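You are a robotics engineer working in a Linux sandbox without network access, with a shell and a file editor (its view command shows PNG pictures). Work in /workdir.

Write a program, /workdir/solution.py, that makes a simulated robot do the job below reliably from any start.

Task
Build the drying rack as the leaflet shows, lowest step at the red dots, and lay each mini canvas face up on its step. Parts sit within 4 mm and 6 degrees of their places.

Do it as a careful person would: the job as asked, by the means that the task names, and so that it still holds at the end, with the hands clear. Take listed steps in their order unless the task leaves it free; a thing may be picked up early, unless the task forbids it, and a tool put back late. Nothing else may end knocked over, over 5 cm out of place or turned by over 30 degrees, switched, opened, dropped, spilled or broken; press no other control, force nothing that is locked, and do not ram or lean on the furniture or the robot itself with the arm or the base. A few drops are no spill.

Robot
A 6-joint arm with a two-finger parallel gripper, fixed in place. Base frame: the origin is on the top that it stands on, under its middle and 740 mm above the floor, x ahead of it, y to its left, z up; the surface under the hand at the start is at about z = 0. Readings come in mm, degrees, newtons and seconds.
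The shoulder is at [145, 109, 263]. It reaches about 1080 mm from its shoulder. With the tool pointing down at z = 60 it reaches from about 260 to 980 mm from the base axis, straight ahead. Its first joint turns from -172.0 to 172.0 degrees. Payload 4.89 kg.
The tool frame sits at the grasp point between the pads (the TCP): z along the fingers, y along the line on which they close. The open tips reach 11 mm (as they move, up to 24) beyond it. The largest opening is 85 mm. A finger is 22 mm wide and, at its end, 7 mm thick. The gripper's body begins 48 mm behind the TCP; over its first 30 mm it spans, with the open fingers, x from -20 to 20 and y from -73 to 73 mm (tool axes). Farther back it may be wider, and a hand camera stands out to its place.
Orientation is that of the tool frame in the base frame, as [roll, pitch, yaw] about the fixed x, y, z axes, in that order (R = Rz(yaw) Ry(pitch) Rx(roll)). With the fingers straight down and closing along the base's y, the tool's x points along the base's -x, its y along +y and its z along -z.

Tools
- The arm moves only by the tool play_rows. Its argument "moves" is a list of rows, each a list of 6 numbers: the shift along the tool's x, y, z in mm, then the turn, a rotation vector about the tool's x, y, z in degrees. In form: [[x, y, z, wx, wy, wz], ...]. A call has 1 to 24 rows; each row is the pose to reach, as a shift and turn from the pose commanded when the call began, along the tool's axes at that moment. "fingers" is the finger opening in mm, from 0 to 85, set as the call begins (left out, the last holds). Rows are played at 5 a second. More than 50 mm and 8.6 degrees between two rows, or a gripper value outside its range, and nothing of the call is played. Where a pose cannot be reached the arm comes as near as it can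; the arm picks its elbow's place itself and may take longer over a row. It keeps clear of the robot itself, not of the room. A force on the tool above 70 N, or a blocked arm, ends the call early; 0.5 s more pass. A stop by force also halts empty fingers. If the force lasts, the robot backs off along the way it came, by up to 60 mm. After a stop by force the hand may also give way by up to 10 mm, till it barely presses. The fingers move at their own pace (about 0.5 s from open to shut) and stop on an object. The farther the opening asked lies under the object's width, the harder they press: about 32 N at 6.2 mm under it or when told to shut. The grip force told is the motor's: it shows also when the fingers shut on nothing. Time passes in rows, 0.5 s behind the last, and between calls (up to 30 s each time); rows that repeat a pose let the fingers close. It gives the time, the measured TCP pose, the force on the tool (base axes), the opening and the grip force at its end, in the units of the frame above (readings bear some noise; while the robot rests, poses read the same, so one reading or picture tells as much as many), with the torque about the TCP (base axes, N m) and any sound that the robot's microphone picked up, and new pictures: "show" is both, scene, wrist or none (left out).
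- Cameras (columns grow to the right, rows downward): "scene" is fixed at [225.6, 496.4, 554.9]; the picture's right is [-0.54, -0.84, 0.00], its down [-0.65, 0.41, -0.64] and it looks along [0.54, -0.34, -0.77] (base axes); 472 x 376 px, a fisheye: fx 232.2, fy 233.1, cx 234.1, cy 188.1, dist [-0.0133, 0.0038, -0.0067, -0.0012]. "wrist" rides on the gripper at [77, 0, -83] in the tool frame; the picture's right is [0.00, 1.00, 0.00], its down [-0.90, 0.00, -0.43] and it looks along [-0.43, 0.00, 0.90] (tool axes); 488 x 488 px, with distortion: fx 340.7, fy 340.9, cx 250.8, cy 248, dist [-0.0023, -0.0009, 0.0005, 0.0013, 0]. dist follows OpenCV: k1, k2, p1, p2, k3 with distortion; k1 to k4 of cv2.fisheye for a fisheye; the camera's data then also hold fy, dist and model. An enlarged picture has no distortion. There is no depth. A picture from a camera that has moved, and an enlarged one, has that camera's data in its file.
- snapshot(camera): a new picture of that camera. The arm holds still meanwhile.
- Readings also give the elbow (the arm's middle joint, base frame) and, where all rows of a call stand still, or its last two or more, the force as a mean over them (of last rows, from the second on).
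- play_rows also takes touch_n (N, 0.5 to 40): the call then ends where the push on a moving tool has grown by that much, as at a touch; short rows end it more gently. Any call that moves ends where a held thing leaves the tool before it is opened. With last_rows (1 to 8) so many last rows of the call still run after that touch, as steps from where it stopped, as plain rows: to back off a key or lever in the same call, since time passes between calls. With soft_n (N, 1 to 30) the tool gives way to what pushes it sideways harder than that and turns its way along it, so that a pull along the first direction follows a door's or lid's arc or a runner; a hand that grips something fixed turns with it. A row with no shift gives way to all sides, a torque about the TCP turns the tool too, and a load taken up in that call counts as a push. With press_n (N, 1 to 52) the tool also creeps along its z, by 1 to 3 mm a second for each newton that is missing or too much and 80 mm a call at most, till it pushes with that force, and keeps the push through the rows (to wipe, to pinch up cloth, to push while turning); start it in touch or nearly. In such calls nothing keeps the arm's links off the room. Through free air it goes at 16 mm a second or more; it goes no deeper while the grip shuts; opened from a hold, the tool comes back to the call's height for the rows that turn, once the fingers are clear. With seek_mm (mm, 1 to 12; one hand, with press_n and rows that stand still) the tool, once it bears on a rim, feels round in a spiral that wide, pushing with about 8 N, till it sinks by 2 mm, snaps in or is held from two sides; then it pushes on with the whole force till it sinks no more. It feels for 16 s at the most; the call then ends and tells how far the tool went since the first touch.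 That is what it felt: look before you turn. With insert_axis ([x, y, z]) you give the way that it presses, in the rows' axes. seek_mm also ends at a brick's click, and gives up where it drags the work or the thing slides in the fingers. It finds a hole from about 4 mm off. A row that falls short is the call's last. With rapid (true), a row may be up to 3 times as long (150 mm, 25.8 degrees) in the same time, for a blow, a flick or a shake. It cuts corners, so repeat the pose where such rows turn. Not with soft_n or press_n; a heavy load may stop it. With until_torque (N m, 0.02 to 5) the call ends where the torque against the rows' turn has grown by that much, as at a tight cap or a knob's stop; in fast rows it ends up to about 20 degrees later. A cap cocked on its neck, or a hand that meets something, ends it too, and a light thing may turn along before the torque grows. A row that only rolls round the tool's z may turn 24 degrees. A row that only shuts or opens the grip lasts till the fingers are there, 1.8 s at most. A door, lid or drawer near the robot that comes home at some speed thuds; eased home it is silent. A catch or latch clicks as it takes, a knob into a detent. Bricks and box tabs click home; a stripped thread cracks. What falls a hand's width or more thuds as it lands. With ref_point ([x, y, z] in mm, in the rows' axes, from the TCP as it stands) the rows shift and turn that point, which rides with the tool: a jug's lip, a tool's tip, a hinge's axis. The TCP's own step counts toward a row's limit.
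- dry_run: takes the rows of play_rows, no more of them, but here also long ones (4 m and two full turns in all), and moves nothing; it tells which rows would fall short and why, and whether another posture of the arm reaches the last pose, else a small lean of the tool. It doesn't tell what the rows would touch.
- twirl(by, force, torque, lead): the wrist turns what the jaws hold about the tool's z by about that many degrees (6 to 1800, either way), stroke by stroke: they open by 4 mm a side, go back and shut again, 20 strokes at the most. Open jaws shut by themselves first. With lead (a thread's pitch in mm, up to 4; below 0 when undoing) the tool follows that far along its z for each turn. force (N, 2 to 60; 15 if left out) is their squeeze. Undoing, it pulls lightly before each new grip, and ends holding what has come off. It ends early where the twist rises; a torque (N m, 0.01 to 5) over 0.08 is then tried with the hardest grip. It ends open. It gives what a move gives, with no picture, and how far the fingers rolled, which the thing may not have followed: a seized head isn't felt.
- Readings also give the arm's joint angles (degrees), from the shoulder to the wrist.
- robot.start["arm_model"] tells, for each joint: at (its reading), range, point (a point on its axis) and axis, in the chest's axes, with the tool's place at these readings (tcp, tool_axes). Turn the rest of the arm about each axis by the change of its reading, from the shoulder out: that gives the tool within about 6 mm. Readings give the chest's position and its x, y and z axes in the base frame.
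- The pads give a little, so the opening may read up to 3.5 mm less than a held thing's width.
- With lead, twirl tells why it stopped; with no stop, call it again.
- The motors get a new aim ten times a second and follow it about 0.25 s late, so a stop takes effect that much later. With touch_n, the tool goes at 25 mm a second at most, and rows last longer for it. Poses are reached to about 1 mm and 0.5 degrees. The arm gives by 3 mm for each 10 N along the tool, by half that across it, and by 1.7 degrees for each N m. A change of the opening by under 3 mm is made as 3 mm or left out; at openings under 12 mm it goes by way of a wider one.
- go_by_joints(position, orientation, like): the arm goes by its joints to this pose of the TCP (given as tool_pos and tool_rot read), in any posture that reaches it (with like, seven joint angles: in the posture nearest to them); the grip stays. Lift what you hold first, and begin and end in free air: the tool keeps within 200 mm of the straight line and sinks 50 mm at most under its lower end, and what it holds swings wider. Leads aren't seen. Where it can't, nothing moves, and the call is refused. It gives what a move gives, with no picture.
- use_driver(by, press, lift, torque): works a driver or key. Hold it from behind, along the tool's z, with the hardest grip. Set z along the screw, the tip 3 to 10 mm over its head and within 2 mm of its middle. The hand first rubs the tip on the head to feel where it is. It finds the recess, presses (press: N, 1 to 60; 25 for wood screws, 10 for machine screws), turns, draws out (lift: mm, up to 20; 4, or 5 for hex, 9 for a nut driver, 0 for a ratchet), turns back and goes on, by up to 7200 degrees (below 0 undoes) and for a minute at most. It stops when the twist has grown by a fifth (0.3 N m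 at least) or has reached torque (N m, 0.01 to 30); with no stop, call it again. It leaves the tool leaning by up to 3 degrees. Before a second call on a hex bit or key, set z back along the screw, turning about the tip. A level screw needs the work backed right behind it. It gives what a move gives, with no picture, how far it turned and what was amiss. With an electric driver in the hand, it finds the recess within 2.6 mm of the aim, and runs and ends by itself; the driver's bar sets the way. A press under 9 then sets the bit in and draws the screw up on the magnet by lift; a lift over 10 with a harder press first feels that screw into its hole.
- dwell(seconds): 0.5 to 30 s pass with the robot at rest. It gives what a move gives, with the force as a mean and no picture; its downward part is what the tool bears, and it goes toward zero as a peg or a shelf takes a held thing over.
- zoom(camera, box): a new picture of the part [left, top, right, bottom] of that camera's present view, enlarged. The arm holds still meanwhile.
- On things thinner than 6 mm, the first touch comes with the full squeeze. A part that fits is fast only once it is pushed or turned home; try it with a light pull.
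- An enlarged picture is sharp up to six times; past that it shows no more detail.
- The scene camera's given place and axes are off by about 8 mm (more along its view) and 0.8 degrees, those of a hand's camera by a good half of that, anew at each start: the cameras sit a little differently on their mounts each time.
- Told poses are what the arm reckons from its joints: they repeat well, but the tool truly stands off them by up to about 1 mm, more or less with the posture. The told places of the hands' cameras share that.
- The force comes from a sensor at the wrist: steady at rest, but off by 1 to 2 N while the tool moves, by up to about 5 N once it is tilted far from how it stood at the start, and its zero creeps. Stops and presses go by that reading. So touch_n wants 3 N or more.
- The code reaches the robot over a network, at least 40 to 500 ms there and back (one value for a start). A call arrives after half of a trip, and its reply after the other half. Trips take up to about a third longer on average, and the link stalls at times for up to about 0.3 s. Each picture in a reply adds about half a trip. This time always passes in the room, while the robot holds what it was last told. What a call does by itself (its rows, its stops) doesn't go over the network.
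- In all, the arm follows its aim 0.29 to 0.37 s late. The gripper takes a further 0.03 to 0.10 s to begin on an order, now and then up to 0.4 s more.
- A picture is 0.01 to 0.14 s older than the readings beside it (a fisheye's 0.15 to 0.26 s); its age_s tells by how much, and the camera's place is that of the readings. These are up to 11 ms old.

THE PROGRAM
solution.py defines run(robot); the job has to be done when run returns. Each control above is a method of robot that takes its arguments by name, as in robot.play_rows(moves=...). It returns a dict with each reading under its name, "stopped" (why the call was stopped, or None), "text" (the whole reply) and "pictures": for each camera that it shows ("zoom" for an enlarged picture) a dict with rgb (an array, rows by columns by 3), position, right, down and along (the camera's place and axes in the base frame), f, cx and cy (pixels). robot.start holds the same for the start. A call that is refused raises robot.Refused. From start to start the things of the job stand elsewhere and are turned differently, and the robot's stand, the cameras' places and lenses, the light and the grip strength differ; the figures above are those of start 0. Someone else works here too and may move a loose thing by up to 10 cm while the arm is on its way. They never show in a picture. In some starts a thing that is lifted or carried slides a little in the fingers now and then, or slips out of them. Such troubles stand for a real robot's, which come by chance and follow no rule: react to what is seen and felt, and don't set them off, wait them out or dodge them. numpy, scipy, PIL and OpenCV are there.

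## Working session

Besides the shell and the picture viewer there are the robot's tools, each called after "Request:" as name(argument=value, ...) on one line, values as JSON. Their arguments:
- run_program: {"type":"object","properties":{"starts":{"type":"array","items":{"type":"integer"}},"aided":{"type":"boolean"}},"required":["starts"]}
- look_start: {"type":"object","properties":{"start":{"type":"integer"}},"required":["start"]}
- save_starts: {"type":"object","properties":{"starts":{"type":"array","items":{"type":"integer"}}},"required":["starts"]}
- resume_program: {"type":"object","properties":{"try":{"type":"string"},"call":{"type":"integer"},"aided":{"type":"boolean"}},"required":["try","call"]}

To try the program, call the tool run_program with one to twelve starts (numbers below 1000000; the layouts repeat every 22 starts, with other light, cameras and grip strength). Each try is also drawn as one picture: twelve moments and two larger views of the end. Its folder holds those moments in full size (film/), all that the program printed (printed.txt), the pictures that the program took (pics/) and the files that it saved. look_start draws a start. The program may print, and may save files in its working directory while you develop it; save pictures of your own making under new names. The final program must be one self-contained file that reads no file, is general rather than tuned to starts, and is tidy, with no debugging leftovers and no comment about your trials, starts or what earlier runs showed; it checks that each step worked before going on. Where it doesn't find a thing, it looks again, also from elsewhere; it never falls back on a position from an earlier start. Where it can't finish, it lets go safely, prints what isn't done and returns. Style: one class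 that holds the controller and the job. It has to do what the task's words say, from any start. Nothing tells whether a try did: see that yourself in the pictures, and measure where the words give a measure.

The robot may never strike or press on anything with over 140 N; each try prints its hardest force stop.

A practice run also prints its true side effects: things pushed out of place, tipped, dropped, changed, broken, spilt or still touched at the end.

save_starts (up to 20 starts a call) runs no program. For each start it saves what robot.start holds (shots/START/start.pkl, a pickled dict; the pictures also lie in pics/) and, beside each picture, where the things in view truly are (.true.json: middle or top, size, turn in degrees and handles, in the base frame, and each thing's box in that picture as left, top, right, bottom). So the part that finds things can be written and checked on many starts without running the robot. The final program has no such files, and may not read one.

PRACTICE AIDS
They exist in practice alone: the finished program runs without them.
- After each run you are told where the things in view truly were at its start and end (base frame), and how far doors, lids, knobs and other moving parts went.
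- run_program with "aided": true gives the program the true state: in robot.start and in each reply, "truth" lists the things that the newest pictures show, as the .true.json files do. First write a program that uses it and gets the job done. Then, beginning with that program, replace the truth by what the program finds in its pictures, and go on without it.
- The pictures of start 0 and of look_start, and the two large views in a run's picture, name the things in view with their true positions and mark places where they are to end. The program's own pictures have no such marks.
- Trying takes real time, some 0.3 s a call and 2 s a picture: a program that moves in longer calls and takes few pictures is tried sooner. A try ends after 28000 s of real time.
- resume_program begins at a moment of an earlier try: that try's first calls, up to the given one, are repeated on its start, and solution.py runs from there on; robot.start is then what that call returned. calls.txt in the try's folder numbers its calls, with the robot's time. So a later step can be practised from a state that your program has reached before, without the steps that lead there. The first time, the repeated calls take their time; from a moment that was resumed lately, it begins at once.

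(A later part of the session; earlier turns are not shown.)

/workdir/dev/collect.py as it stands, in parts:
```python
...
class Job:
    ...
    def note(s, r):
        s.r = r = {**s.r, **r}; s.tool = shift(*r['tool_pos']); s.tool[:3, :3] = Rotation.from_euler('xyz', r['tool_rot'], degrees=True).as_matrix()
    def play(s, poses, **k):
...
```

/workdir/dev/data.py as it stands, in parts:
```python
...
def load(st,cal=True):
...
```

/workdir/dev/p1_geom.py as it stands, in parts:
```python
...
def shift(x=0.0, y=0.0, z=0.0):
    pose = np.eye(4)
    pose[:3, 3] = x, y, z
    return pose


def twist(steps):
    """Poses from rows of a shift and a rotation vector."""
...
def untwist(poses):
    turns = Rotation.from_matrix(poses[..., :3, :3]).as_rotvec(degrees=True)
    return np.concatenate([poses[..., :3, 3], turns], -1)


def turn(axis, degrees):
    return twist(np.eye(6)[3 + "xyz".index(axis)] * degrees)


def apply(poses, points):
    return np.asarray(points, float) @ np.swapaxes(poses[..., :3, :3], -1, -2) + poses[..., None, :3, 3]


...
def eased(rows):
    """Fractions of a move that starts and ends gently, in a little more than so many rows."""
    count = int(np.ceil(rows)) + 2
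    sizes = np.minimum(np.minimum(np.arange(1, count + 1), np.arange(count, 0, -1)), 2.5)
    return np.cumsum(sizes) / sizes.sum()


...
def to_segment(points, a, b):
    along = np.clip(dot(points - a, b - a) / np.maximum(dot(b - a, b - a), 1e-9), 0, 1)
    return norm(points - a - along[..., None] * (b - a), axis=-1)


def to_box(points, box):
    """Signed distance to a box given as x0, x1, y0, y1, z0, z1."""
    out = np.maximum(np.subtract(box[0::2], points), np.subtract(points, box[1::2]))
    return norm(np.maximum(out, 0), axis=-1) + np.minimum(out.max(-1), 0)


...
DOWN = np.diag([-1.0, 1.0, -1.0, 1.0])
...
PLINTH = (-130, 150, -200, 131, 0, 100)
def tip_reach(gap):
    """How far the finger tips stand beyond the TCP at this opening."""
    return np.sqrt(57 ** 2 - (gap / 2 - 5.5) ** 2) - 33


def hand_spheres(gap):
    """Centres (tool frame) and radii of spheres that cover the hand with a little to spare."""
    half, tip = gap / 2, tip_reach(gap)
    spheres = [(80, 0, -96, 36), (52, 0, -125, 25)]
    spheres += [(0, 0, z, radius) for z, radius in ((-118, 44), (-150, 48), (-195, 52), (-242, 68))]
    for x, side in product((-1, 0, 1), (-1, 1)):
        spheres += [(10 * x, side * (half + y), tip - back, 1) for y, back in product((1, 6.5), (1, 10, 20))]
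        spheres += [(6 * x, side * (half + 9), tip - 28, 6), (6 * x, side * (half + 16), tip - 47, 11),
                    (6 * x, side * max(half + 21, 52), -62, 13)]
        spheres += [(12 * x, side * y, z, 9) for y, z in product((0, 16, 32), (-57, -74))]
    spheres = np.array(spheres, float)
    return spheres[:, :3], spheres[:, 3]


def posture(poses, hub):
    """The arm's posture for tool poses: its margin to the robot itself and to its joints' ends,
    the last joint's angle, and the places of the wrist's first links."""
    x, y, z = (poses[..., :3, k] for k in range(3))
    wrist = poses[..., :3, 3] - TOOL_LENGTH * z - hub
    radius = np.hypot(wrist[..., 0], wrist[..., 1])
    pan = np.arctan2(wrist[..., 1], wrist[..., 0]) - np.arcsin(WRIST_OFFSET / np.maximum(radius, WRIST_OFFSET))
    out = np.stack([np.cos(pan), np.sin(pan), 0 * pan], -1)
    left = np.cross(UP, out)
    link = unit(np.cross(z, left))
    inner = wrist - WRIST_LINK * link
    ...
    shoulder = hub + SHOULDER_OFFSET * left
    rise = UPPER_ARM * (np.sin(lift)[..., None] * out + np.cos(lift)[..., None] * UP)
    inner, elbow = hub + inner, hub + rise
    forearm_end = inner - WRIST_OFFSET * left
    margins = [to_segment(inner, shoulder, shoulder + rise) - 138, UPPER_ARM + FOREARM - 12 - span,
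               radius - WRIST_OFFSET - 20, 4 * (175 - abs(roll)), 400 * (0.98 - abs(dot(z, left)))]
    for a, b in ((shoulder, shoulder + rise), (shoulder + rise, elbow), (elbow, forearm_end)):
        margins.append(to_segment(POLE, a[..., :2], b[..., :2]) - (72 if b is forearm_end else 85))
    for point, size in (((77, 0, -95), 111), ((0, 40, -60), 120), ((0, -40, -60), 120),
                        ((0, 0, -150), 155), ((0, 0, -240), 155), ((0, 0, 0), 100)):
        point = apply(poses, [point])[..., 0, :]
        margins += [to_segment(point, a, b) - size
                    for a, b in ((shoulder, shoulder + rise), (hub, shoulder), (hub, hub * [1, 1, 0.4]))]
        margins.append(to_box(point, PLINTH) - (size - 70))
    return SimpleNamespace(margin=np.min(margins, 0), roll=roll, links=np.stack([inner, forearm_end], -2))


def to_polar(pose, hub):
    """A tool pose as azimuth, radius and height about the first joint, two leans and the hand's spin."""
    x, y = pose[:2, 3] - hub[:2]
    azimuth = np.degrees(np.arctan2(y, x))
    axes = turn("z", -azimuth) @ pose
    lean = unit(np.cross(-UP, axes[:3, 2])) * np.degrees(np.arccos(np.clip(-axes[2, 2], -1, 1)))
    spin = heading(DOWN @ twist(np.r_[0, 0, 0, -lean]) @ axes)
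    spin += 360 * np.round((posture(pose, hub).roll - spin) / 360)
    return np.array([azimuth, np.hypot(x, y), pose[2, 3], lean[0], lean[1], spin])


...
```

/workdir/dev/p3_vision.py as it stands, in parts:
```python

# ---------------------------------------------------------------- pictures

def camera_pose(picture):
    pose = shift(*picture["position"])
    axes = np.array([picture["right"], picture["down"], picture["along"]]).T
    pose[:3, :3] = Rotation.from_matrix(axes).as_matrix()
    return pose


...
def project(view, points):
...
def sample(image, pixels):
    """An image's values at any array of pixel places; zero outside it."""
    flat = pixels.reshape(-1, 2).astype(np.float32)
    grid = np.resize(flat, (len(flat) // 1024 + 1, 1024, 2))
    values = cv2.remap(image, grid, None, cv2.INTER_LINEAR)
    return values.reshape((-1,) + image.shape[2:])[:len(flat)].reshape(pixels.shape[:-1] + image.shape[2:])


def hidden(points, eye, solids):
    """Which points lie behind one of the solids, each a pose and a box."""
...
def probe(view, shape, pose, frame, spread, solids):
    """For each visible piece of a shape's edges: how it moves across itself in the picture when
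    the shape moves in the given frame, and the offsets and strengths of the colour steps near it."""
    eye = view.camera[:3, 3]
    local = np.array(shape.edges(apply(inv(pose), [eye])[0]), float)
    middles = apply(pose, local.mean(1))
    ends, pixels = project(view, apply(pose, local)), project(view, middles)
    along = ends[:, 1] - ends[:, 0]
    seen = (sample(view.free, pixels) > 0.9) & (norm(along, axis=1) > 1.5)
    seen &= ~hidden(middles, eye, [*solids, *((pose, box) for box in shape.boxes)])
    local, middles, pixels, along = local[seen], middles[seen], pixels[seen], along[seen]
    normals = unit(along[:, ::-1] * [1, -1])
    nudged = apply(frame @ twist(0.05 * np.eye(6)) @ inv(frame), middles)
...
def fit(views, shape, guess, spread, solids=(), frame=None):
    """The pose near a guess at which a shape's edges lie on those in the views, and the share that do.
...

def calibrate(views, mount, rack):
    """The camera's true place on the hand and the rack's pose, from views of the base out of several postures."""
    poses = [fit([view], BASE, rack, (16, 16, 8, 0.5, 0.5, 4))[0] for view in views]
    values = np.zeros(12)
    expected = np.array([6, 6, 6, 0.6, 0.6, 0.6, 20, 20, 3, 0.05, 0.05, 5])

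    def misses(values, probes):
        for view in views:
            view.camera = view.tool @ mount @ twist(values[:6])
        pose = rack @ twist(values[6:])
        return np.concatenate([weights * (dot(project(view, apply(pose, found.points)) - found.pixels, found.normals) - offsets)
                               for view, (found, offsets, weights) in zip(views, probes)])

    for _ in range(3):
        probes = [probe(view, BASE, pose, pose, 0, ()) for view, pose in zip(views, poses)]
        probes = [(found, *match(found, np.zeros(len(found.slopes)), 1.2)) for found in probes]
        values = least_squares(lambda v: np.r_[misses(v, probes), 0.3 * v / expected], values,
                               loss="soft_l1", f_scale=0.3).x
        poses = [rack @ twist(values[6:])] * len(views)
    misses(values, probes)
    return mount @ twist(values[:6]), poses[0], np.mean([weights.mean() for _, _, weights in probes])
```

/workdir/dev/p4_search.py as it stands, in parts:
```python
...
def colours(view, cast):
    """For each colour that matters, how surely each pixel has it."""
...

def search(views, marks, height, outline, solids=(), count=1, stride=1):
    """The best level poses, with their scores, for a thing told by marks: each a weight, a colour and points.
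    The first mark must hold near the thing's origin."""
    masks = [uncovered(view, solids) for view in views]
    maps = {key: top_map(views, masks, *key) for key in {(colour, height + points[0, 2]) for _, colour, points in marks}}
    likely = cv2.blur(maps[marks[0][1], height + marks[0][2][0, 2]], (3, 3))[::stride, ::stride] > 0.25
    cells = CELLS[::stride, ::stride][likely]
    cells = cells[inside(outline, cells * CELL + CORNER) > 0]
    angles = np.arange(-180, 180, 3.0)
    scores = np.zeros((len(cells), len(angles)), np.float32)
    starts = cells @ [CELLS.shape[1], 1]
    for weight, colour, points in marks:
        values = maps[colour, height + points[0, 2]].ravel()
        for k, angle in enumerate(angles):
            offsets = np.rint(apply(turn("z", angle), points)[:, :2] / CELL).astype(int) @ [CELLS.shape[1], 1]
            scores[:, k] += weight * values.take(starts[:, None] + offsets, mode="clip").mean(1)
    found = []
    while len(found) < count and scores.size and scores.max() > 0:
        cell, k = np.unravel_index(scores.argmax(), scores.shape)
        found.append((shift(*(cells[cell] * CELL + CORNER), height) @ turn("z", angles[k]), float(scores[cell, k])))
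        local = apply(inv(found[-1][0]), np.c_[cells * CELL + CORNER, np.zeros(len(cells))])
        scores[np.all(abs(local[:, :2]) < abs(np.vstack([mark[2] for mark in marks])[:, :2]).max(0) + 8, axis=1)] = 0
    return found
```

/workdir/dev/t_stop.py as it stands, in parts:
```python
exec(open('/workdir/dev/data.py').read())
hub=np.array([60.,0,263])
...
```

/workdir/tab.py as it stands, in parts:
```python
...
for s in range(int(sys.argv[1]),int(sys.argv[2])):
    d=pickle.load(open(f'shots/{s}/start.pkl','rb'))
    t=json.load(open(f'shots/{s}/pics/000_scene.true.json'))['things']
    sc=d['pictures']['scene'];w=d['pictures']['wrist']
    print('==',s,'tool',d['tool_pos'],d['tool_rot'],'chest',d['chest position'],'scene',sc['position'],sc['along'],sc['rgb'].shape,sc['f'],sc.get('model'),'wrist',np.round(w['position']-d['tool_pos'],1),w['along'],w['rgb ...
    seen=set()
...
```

```bash
cd /workdir && python3 - <<'E'
import pickle,numpy as np
exec(open('dev/data.py').read())
M=[]
for s in range(20):
    S=pickle.load(open(f'shots/{s}/start.pkl','rb'));T=shift(*S['tool_pos']);T[:3,:3]=Rotation.from_euler('xyz',S['tool_rot'],degrees=True).as_matrix()
    p=S['pictures']['wrist'];M.append([*untwist(inv(T)@camera_pose(p)),p['f'],*np.add(S['chest position'],S['arm_model']['point'][0]),*S['tool_pos'],np.hypot(S['tool_pos'][0]-60,S['tool_pos'][1])])
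print(np.min(M,0),np.max(M,0),sep='\n')
s=open('dev/p1_geom.py').read()
s=s[:s.index("def to_polar")]+'''def about_hub(pose, hub):
    """Azimuth, radius and height of a pose about the first joint's axis."""
    x, y = pose[:2, 3] - hub[:2]
    return np.array([np.degrees(np.arctan2(y, x)), np.hypot(x, y), pose[2, 3]])


def moved_to(poses, places, hub):
    """The poses, unturned, at other azimuths, radii and heights."""
    azimuth, radius, height = np.moveaxis(places, -1, 0)
    poses = np.array(poses)
    poses[..., :3, 3] = np.stack([hub[0] + radius * np.cos(np.radians(azimuth)),
                                  hub[1] + radius * np.sin(np.radians(azimuth)), height], -1)
    return poses


def sweep(start, end, hub, long_way=False):
    """Poses that swing the tool round the first joint; what it holds level at both ends stays level."""
    _, _, z, w = Rotation.from_matrix(end[:3, :3] @ start[:3, :3].T).as_quat(canonical=True)
    yaw = 2 * np.degrees(np.arctan2(z, w))
    yaw -= 360 * np.sign(yaw) * long_way
    tilt = untwist(inv(turn("z", yaw) @ start) @ end) * [0, 0, 0, 1, 1, 1]
    first, last = about_hub(start, hub), about_hub(end, hub)
    length = np.hypot(np.radians(last[0] - first[0]) * max(first[1], last[1]), norm((last - first)[1:]))
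    rows = max(length / 30, (abs(yaw) + norm(tilt)) / 6)
    if rows < 1e-3:
        return end[None]
    shares = eased(rows)[:, None]
    turned = twist(shares * [0, 0, 0, 0, 0, yaw]) @ start @ twist(shares * tilt)
    return moved_to(turned, first + shares * (last - first), hub)
'''
s=s.replace('''def hand_spheres(gap):
    """Centres (tool frame) and radii of spheres that cover the hand with a little to spare."""
    half, tip = gap / 2, tip_reach(gap)
''','''def hand_spheres(gap, closed):
    """Centres (tool frame) and radii of spheres that cover the hand as it shuts from one opening to another."""
    half, tip = gap / 2, tip_reach(closed)
''')
s=s.replace('''def posture(poses, hub):
    """The arm's posture for tool poses: its margin to the robot itself and to its joints' ends,
    the last joint's angle, and the places of the wrist's first links."""''','''def posture(poses, hub, load=()):
    """For tool poses: the margin of the arm and of held points to the robot itself and to the
    joints' ends, and points along the forearm and the wrist."""''')
a=s.index("    for point, size in (((77");b=s.index("def about_hub")
s=s[:a]+'''    points = apply(poses, [(77, 0, -95), (0, 40, -60), (0, -40, -60), (0, 0, -150), (0, 0, -240), (0, 0, 0), *load])
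    sizes = np.array([111, 120, 120, 155, 155, 100] + [92] * len(load))
    for a, b in ((shoulder, shoulder + rise), (hub, shoulder), (hub, hub * [1, 1, 0.4])):
        margins.append((to_segment(points, a[..., None, :], b[..., None, :]) - sizes).min(-1))
    margins.append((to_box(points[..., :6, :], PLINTH) - (sizes[:6] - 70)).min(-1))
    links = [inner, (inner + forearm_end) / 2] + [forearm_end + share * (elbow - forearm_end) for share in (0, 0.2, 0.4, 0.6)]
    return np.min(margins, 0), np.stack(links, -2)


'''+s[b:]
open('dev/p1_geom.py','w').write(s)
E
cat > dev/p2_parts.py <<'E'


# ---------------------------------------------------------------- the parts
# Each kind of part has edges to fit, boxes that hide what lies behind them, a bulk that must not be
# hit, colour marks to search for, and, if it is to be carried, grips and equally good ways to lie.

BASE_TOP, GROOVE_FLOOR, GROOVE_OFFSET, NOTCH_OFFSET = 29, 13, 88, 16
STEPS = ((-72, 68), (0, 98), (72, 128))
RAIL_RINGS = ((81, 5.85), (82, 3.9), (94, 3.9), (95, 5.85), (99, 5.85), (100, 4.7))


def pieces(corners, length=12.0, closed=True):
    """A chain of corners cut into short straight pieces."""
    corners = np.array(corners, float)
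    cut = []
    for a, b in list(zip(corners, np.roll(corners, -1, 0)))[:None if closed else -1]:
        stops = np.linspace(a, b, int(np.ceil(norm(b - a) / length)) + 1)
        cut += zip(stops, stops[1:])
    return cut


def rectangle(x, y, z, length):
    return pieces([(-x, -y, z), (x, -y, z), (x, y, z), (-x, y, z)], length)


def border(x, y, z):
    return np.mean(rectangle(x, y, z, 20), 1)


def patch(xs, ys, z):
    return np.array(list(product(xs, ys, [z])), float)


def spaced(end, count):
    return np.linspace(-end, end, count)


def grip(x, z, lean, spin, width, overlap):
    """A tool pose in a part's frame with the pads at x and z and the tips by the overlap beyond."""
    return shift(x, 0, z) @ turn("z", spin) @ turn("y", lean) @ DOWN @ shift(z=overlap - tip_reach(width))


def dip(lean):
    """How far a leaning finger's corner hangs under the middle of its tip."""
    return 11 * abs(np.sin(np.radians(lean)))


def fixed_edges(edges):
    edges = np.array(edges, float)
    return lambda _eye: edges


def tray_edges():
    knob = [(10 * np.cos(a), 10 * np.sin(a), 30) for a in np.arange(14) * np.pi / 7]
    edges = 2 * pieces(knob)
    for sign, z in product((-1, 1), (0, 8.5)):
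        edges += pieces([(-92, 75.8 * sign, z), (92, 75.8 * sign, z)], 16, False)
        edges += pieces([(99.8 * sign, -68, z), (99.8 * sign, 68, z)], 16, False)
    return edges


def side_edges():
    notch = [(-6.1, 0), (-4.6, 1.5), (-4.6, 8), (4.6, 8), (4.6, 1.5), (6.1, 0)]
    step = [(-36, 0), *((end * NOTCH_OFFSET + x, depth) for end in (-1, 1) for x, depth in notch), (36, 0)]
    top = [(middle + x, height - depth) for middle, height in STEPS for x, depth in step]
    edges = [((x, -4.5, z), (x, 4.5, z)) for x, z in top]
    for y in (-4.5, 4.5):
        outline = pieces([(x, y, z) for x, z in [(-108, 0), *top, (108, 0)]], 16)
        edges += [(a, b) for a, b in outline if norm(b - a) > 6]
    return edges


def rail_edges(eye):
    """Outlines and shoulders of a rail, which depend on where it is seen from."""
    x, radius, share = np.moveaxis(RAIL_PIECES, -1, 0)
    angle = np.arctan2(eye[2], eye[1]) + share * np.arccos(radius / max(norm(eye[1:]), 7))
    return np.stack([x, radius * np.cos(angle), radius * np.sin(angle)], -1)


def rail_pieces():
    """A rail's edges as place along it, radius, and share of the way from its near side to its outline."""
    edges = []
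    for end, share in product((-1, 1), (-1, 1)):
        outline = [(end * x, radius, share) for x, radius in ((0, 5.85), (72, 5.85), *RAIL_RINGS)]
        edges += pieces(outline[:2], 12, False) + pieces(outline[1:], 3.1, False)
        edges += [((end * x, radius, 0), (end * x, radius, 0.6 * share)) for x, radius in RAIL_RINGS]
    return np.array(edges, float)


RAIL_PIECES = rail_pieces()

BASE = SimpleNamespace(
    edges=fixed_edges(rectangle(125, 110, BASE_TOP, 16)),
    boxes=[(-125, 125, -110, 110, 0, BASE_TOP)],
    bulk=[(-125, 125, -110, 110, 0, BASE_TOP), (-115, -103, -74, 74, 0, 35), (103, 115, -74, 74, 0, 35)],
    marks=[(0.6, "wood", patch(spaced(90, 5), spaced(70, 4), 29)), (0.4, "wood", border(119, 104, 29)),
           (-0.6, "wood", border(137, 122, 29)), (0.2, "walnut", patch(spaced(90, 6), (-88, 88), 29)),
           (-0.2, "walnut", patch(spaced(90, 6), (-72, 72), 29)), (0.3, "red", patch([-109], (-12, 0, 12), 35))])

LEAFLET_SHEET = shift(-51) @ turn("y", 29.6)
LEAFLET = SimpleNamespace(
    edges=fixed_edges(pieces([(0, -210, 0), (0, 210, 0), (0, 210, 305), (0, -210, 305)], 20)),
    boxes=[(0, 4, -211, 211, 0, 307)],
    bulk=[(-4, 8, -216, 216, 0, 312)],
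    marks=[(weight, "white", patch([0.568 * z - 51], ys, z)) for z in (90, 10, 170, 255)
           for weight, ys in ((0.25, spaced(203, 12)), (-0.15, (-226, -218, 218, 226)))]
    + [(-0.3, "white", patch([-60], spaced(190, 12), 0))])

TRAY = SimpleNamespace(
    name="tray", width=20, opening=45, hover=30, lift=45, slack=8, heights=(0,),
    edges=fixed_edges(tray_edges()),
    boxes=[(-100, 100, -76, 76, 0, 8.5), (-7, 7, -7, 7, 0, 30)],
    bulk=[(-100, 100, -76, 76, 0, 3), (-10, 10, -10, 10, 0, 30)],
    marks=[(0.2, "black", patch(spaced(4, 2), spaced(4, 2), 20)), (0.4, "white", patch(spaced(75, 6), spaced(50, 4), 5)),
           (0.4, "white", border(95, 71, 5)), (-0.7, "white", border(107, 83, 5))],
    grips=[(abs(lean) + 10 * (spin % 180 > 0), grip(0, 19 + dip(lean) / 3, lean, spin, 20, 11))
           for lean in (0, 10, -10, 17, -17, 24, -24, 32, -32) for spin in range(0, 360, 45)],
    twins=[(0, turn("z", spin)) for spin in (0, 180)])

SIDE = SimpleNamespace(
    name="side", width=9, opening=23, hover=50, lift=50, slack=10, heights=(8,),
    edges=fixed_edges(side_edges()),
    boxes=[(x - 36, 108, -4.5, 4.5, 0, z - 8) for x, z in STEPS]
    + [(x + a, x + b, -4.5, 4.5, 0, z - 0.6) for x, z in STEPS for a, b in ((-36, -21), (-11, 11), (21, 36))],
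    bulk=[(x - 36, 108, -4.5, 4.5, 0, z) for x, z in STEPS],
    marks=[(weight, "bright", patch(x + np.array([-31, -26, -6, 0, 6, 26, 31]), ys, z))
           for x, z in (STEPS[1], STEPS[0], STEPS[2]) for weight, ys in ((1 / 3, [0]), (-0.25, (-11, 11)))]
    + [(-0.1, "bright", patch((1.6 * x, 1.66 * x), [0], z)) for x, z in STEPS[::2]],
    grips=[(abs(lean) + abs(x - 12) + (z - 77) + spin / 30, grip(x, z, lean, spin, 9, 19))
           for lean in (0, 6, -6, 12, -12, 18, -18, 25, -25) for x in (10, 3, -4) for z in (77, 87) for spin in (0, 180)],
    twins=[(0, np.eye(4))])

RAIL = SimpleNamespace(
    name="rail", width=11.7, opening=26, hover=19, lift=35, slack=4, heights=(14, 6),
    edges=rail_edges,
    boxes=[(-100, 100, -3.5, 3.5, -3.5, 3.5)],
    bulk=[(-100, 100, -5.9, 5.9, -5.9, 5.9)],
    marks=[(0.6, "walnut", patch(spaced(76, 12), (-2, 2), 0)), (-0.6, "walnut", patch(spaced(76, 12), (-12, 12), 0)),
           (0.4, "wood", patch((-96, -88, -78, 78, 88, 96), [0], 0)),
           (-0.4, "wood", np.vstack([patch((-107, 107), spaced(3, 3), 0), patch((-90, 90), (-12, 12), 0)]))],
    grips=[(3 * abs(lean) + abs(x + 12) + 2 * abs(roll),
            turn("z", spin) @ turn("x", roll) @ grip(x, dip(lean) / 2, lean, 0, 11.7, 4.5))
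           for lean in (0, 15, -15) for x in (-12, -34, 30) for roll in (0, 20, -20) for spin in (0, 180)],
    twins=[(abs(roll), turn("z", spin) @ turn("x", roll))
           for roll in (0, 10, -10, 18, -18, 25, -25, 30, -30, 36, -36) for spin in (0, 180)])


def canvas(colour):
    """A mini canvas; its dark end lies along x."""
    return SimpleNamespace(
        name=f"{colour} canvas", colour=colour, width=50.8, opening=66, hover=25, lift=35, slack=6, heights=(8.5,),
        edges=fixed_edges(rectangle(75.85, 25.35, 7.2, 13) + rectangle(76, 25.4, -8.2, 18)
                          + [((x, y, -8.5), (x, y, 8.5)) for x, y in product((-76, 76), (-25.5, 25.5))]),
        boxes=[(-76, 76, -25.5, 25.5, -8.5, 7.4)],
        bulk=[(-76, 76, -25.5, 25.5, -8.5, 8.5)],
        marks=[(1.0, colour, patch(np.linspace(-70, 45, 9), spaced(19, 3), 8.5)), (-0.8, colour, border(81, 32, 8.5)),
               (0.15, "black", patch((68, 72), spaced(19, 3), 8.5))],
        grips=[(abs(lean) + abs(x) * 0.6, grip(x, dip(lean) - 6.5 * (1 - np.cos(np.radians(lean))), lean, spin, 50.8, 6.5))
               for lean in (0, 12, -12, 20, -20, 26, -26, 33, 40, 48, 56, 64) for x in spaced(60, 9) for spin in (0, 180)],
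        twins=[(0, np.eye(4))])


CANVASES = [canvas(colour) for colour in ("green", "magenta", "violet")]


def leaflet_steps():
    """The leaflet's steps in order: a kind of part, its place in the rack's frame, and the steps that cover it."""
    rails = [(RAIL, shift(x + end * NOTCH_OFFSET, 0, GROOVE_FLOOR + z - 4) @ turn("z", 90), [9 + k])
             for k, (x, z) in enumerate(STEPS) for end in (-1, 1)]
    sides = [(SIDE, shift(0, end * GROOVE_OFFSET, GROOVE_FLOOR), range(3, 9)) for end in (-1, 1)]
    canvases = [(kind, shift(x, 0, GROOVE_FLOOR + z + 10.4) @ turn("z", 90), []) for kind, (x, z) in zip(CANVASES, STEPS)]
    return [SimpleNamespace(kind=kind, place=place, covers=covers, thing=None, tries=0)
            for kind, place, covers in [(TRAY, shift(z=BASE_TOP), range(3, 9)), *sides, *rails, *canvases]]
E
python3 - <<'E'
s=open('/workdir/dev/p3_vision.py').read()
s=s.replace("local = np.array(shape.edges(apply(inv(pose), [eye])[0]), float)","local = shape.edges(apply(inv(pose), [eye])[0])")
s=s.replace("def calibrate(",'''def refit(views, shape, guess, usual, unusual, solids=(), frame=None):
    """Like fit within the usual spread, unless a pose within the unusual one is clearly better."""
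    near, far = (fit(views, shape, guess, spread, solids, frame) for spread in (usual, unusual))
    return far if far[1] > near[1] + 0.07 else near


def calibrate(''')
open('/workdir/dev/p3_vision.py','w').write(s)
s=open('/workdir/dev/p4_search.py').read()
s=s.replace("def search(views",'''def share(views, colour, points, solids=()):
    """How much of a colour the views show at those of the points that they can see."""
    total = weight = 0.0
    for view in views:
        pixels = project(view, points)
        seen = sample(view.free, pixels) * ~hidden(points, view.camera[:3, 3], solids)
        total += seen @ sample(view.colours[colour], pixels)
        weight += seen.sum()
    return total / max(weight, 1)


def search(views''')
open('/workdir/dev/p4_search.py','w').write(s)
E
```

```text
[  75.9    -1.5   -83.2   -20.1   -20.11   88.31  340.7    59.8    -0.2   262.8   171.3  -385.2   259.3   390.34]
[ 78.     1.2  -82.6  -19.88 -19.88  88.46 340.7   60.2    0.1  263.3  618.9  526.1  353.5  587.07]
```

```bash
cd /workdir && ls -la . dev && cat dev/p1_geom.py
```

```text
.:
total 56
drwxr-xr-x  7 agent agent  4096 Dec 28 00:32 .
drwxr-xr-x 22 root  root   4096 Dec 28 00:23 ..
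drwxr-xr-x  3 agent agent  4096 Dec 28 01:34 dev
-rw-r--r--  1 agent agent   713 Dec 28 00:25 mont.py
drwxr-xr-x  2 agent agent  4096 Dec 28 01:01 pics
drwxr-xr-x 39 agent agent  4096 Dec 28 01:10 runs
drwxr-xr-x 22 agent agent  4096 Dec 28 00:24 shots
-rw-r--r--  1 agent agent 16225 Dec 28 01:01 solution.py
drwxr-xr-x  3 agent agent  4096 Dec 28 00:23 start0
-rw-r--r--  1 agent agent   824 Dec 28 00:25 tab.py

dev:
total 148
drwxr-xr-x 3 agent agent  4096 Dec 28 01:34 .
drwxr-xr-x 7 agent agent  4096 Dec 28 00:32 ..
-rw-r--r-- 1 agent agent 10104 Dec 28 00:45 aided1.py
-rw-r--r-- 1 agent agent  3120 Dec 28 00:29 ba.py
drwxr-xr-x 2 agent agent  4096 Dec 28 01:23 cal
-rw-r--r-- 1 agent agent   216 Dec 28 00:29 cal0.npy
-rw-r--r-- 1 agent agent  8887 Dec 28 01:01 collect.py
-rw-r--r-- 1 agent agent  2062 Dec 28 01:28 data.py
-rw-r--r-- 1 agent agent  1107 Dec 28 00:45 events.py
-rw-r--r-- 1 agent agent  1810 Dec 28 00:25 lib.py
-rw-r--r-- 1 agent agent  1353 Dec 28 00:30 meas.py
-rw-r--r-- 1 agent agent  7649 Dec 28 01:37 p1_geom.py
-rw-r--r-- 1 agent agent  8826 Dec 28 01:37 p2_parts.py
-rw-r--r-- 1 agent agent  9798 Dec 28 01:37 p3_vision.py
-rw-r--r-- 1 agent agent  6190 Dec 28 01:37 p4_search.py
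-rw-r--r-- 1 agent agent  2300 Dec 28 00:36 reach.py
-rw-r--r-- 1 agent agent   389 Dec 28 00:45 showlog.py
-rw-r--r-- 1 agent agent   499 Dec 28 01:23 t_cal.py
-rw-r--r-- 1 agent agent  1340 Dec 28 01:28 t_close.py
-rw-r--r-- 1 agent agent   813 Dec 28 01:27 t_cls.py
-rw-r--r-- 1 agent agent  2516 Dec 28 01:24 t_col.py
-rw-r--r-- 1 agent agent  1942 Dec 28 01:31 t_dims.py
-rw-r--r-- 1 agent agent  1623 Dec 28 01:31 t_hand.py
-rw-r--r-- 1 agent agent   564 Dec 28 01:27 t_leaf.py
-rw-r--r-- 1 agent agent   674 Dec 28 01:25 t_ov.py
-rw-r--r-- 1 agent agent  1561 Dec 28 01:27 t_search.py
-rw-r--r-- 1 agent agent   501 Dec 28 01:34 t_stop.py
"""Builds the drying rack from the leaflet and lays the three mini canvases on it.

Poses are 4x4 matrices in the robot's base frame, in millimetres; angles are in degrees.
The rack's frame lies on the table under the middle of the oak base, with x pointing away
from the red dots and y to the left.
"""
from itertools import product
from types import SimpleNamespace

import cv2
import numpy as np
from numpy.linalg import inv, norm
from scipy.ndimage import gaussian_filter1d
from scipy.optimize import least_squares
from scipy.spatial.transform import Rotation


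# ---------------------------------------------------------------- rigid motions

def shift(x=0.0, y=0.0, z=0.0):
    pose = np.eye(4)
    pose[:3, 3] = x, y, z
    return pose


def twist(steps):
    """Poses from rows of a shift and a rotation vector."""
    steps = np.asarray(steps, float)
    poses = np.zeros(steps.shape[:-1] + (4, 4))
    poses[..., :3, :3] = Rotation.from_rotvec(steps[..., 3:], degrees=True).as_matrix()
    poses[..., :3, 3] = steps[..., :3]
    poses[..., 3, 3] = 1
    return poses


def untwist(poses):
    turns = Rotation.from_matrix(poses[..., :3, :3]).as_rotvec(degrees=True)
    return np.concatenate([poses[..., :3, 3], turns], -1)


def turn(axis, degrees):
    return twist(np.eye(6)[3 + "xyz".index(axis)] * degrees)


def apply(poses, points):
    return np.asarray(points, float) @ np.swapaxes(poses[..., :3, :3], -1, -2) + poses[..., None, :3, 3]


def unit(vectors):
    return vectors / np.maximum(norm(vectors, axis=-1, keepdims=True), 1e-9)


def dot(a, b):
    return (a * b).sum(-1)


def apart(a, b):
    """Distance and angle between two poses."""
    step = untwist(inv(a) @ b)
    return norm(step[:3]), norm(step[3:])


def heading(pose):
    return np.degrees(np.arctan2(pose[1, 0], pose[0, 0]))


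def eased(rows):
    """Fractions of a move that starts and ends gently, in a little more than so many rows."""
    count = int(np.ceil(rows)) + 2
    sizes = np.minimum(np.minimum(np.arange(1, count + 1), np.arange(count, 0, -1)), 2.5)
    return np.cumsum(sizes) / sizes.sum()


def line(start, end, step=34.0):
    move = untwist(inv(start) @ end)
    return start @ twist(np.outer(eased(max(norm(move[:3]) / step, norm(move[3:]) / 6)), move))


def to_segment(points, a, b):
    along = np.clip(dot(points - a, b - a) / np.maximum(dot(b - a, b - a), 1e-9), 0, 1)
    return norm(points - a - along[..., None] * (b - a), axis=-1)


def to_box(points, box):
    """Signed distance to a box given as x0, x1, y0, y1, z0, z1."""
    out = np.maximum(np.subtract(box[0::2], points), np.subtract(points, box[1::2]))
    return norm(np.maximum(out, 0), axis=-1) + np.minimum(out.max(-1), 0)


# ---------------------------------------------------------------- the arm and its hand

DOWN = np.diag([-1.0, 1.0, -1.0, 1.0])
UP = np.array([0.0, 0.0, 1.0])
UPPER_ARM, FOREARM, SHOULDER_OFFSET, WRIST_OFFSET, WRIST_LINK, TOOL_LENGTH = 425, 392, 138, 134, 100, 242
POLE = np.array([-70.0, -157.0])
PLINTH = (-130, 150, -200, 131, 0, 100)


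def tip_reach(gap):
    """How far the finger tips stand beyond the TCP at this opening."""
    return np.sqrt(57 ** 2 - (gap / 2 - 5.5) ** 2) - 33


def hand_spheres(gap, closed):
    """Centres (tool frame) and radii of spheres that cover the hand as it shuts from one opening to another."""
    half, tip = gap / 2, tip_reach(closed)
    spheres = [(80, 0, -96, 36), (52, 0, -125, 25)]
    spheres += [(0, 0, z, radius) for z, radius in ((-118, 44), (-150, 48), (-195, 52), (-242, 68))]
    for x, side in product((-1, 0, 1), (-1, 1)):
        spheres += [(10 * x, side * (half + y), tip - back, 1) for y, back in product((1, 6.5), (1, 10, 20))]
        spheres += [(6 * x, side * (half + 9), tip - 28, 6), (6 * x, side * (half + 16), tip - 47, 11),
                    (6 * x, side * max(half + 21, 52), -62, 13)]
        spheres += [(12 * x, side * y, z, 9) for y, z in product((0, 16, 32), (-57, -74))]
    spheres = np.array(spheres, float)
    return spheres[:, :3], spheres[:, 3]


def posture(poses, hub, load=()):
    """For tool poses: the margin of the arm and of held points to the robot itself and to the
    joints' ends, and points along the forearm and the wrist."""
    x, y, z = (poses[..., :3, k] for k in range(3))
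    wrist = poses[..., :3, 3] - TOOL_LENGTH * z - hub
    radius = np.hypot(wrist[..., 0], wrist[..., 1])
    pan = np.arctan2(wrist[..., 1], wrist[..., 0]) - np.arcsin(WRIST_OFFSET / np.maximum(radius, WRIST_OFFSET))
    out = np.stack([np.cos(pan), np.sin(pan), 0 * pan], -1)
    left = np.cross(UP, out)
    link = unit(np.cross(z, left))
    inner = wrist - WRIST_LINK * link
    span = np.hypot(dot(inner, out), inner[..., 2]) + 1e-6
    lift = np.arctan2(dot(inner, out), inner[..., 2]) - np.arccos(
        np.clip((UPPER_ARM ** 2 + span ** 2 - FOREARM ** 2) / (2 * UPPER_ARM * span), -1, 1))
    roll = np.degrees(np.arctan2(dot(y, link), -dot(x, link)))
    shoulder = hub + SHOULDER_OFFSET * left
    rise = UPPER_ARM * (np.sin(lift)[..., None] * out + np.cos(lift)[..., None] * UP)
    inner, elbow = hub + inner, hub + rise
    forearm_end = inner - WRIST_OFFSET * left
    margins = [to_segment(inner, shoulder, shoulder + rise) - 138, UPPER_ARM + FOREARM - 12 - span,
               radius - WRIST_OFFSET - 20, 4 * (175 - abs(roll)), 400 * (0.98 - abs(dot(z, left)))]
    for a, b in ((shoulder, shoulder + rise), (shoulder + rise, elbow), (elbow, forearm_end)):
        margins.append(to_segment(POLE, a[..., :2], b[..., :2]) - (72 if b is forearm_end else 85))
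    points = apply(poses, [(77, 0, -95), (0, 40, -60), (0, -40, -60), (0, 0, -150), (0, 0, -240), (0, 0, 0), *load])
    sizes = np.array([111, 120, 120, 155, 155, 100] + [92] * len(load))
    for a, b in ((shoulder, shoulder + rise), (hub, shoulder), (hub, hub * [1, 1, 0.4])):
        margins.append((to_segment(points, a[..., None, :], b[..., None, :]) - sizes).min(-1))
    margins.append((to_box(points[..., :6, :], PLINTH) - (sizes[:6] - 70)).min(-1))
    links = [inner, (inner + forearm_end) / 2] + [forearm_end + share * (elbow - forearm_end) for share in (0, 0.2, 0.4, 0.6)]
    return np.min(margins, 0), np.stack(links, -2)


def about_hub(pose, hub):
    """Azimuth, radius and height of a pose about the first joint's axis."""
    x, y = pose[:2, 3] - hub[:2]
    return np.array([np.degrees(np.arctan2(y, x)), np.hypot(x, y), pose[2, 3]])


def moved_to(poses, places, hub):
    """The poses, unturned, at other azimuths, radii and heights."""
    azimuth, radius, height = np.moveaxis(places, -1, 0)
    poses = np.array(poses)
    poses[..., :3, 3] = np.stack([hub[0] + radius * np.cos(np.radians(azimuth)),
                                  hub[1] + radius * np.sin(np.radians(azimuth)), height], -1)
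    return poses


def sweep(start, end, hub, long_way=False):
    """Poses that swing the tool round the first joint; what it holds level at both ends stays level."""
    _, _, z, w = Rotation.from_matrix(end[:3, :3] @ start[:3, :3].T).as_quat(canonical=True)
    yaw = 2 * np.degrees(np.arctan2(z, w))
    yaw -= 360 * np.sign(yaw) * long_way
    tilt = untwist(inv(turn("z", yaw) @ start) @ end) * [0, 0, 0, 1, 1, 1]
    first, last = about_hub(start, hub), about_hub(end, hub)
    length = np.hypot(np.radians(last[0] - first[0]) * max(first[1], last[1]), norm((last - first)[1:]))
    rows = max(length / 30, (abs(yaw) + norm(tilt)) / 6)
    if rows < 1e-3:
        return end[None]
    shares = eased(rows)[:, None]
    turned = twist(shares * [0, 0, 0, 0, 0, yaw]) @ start @ twist(shares * tilt)
    return moved_to(turned, first + shares * (last - first), hub)
```

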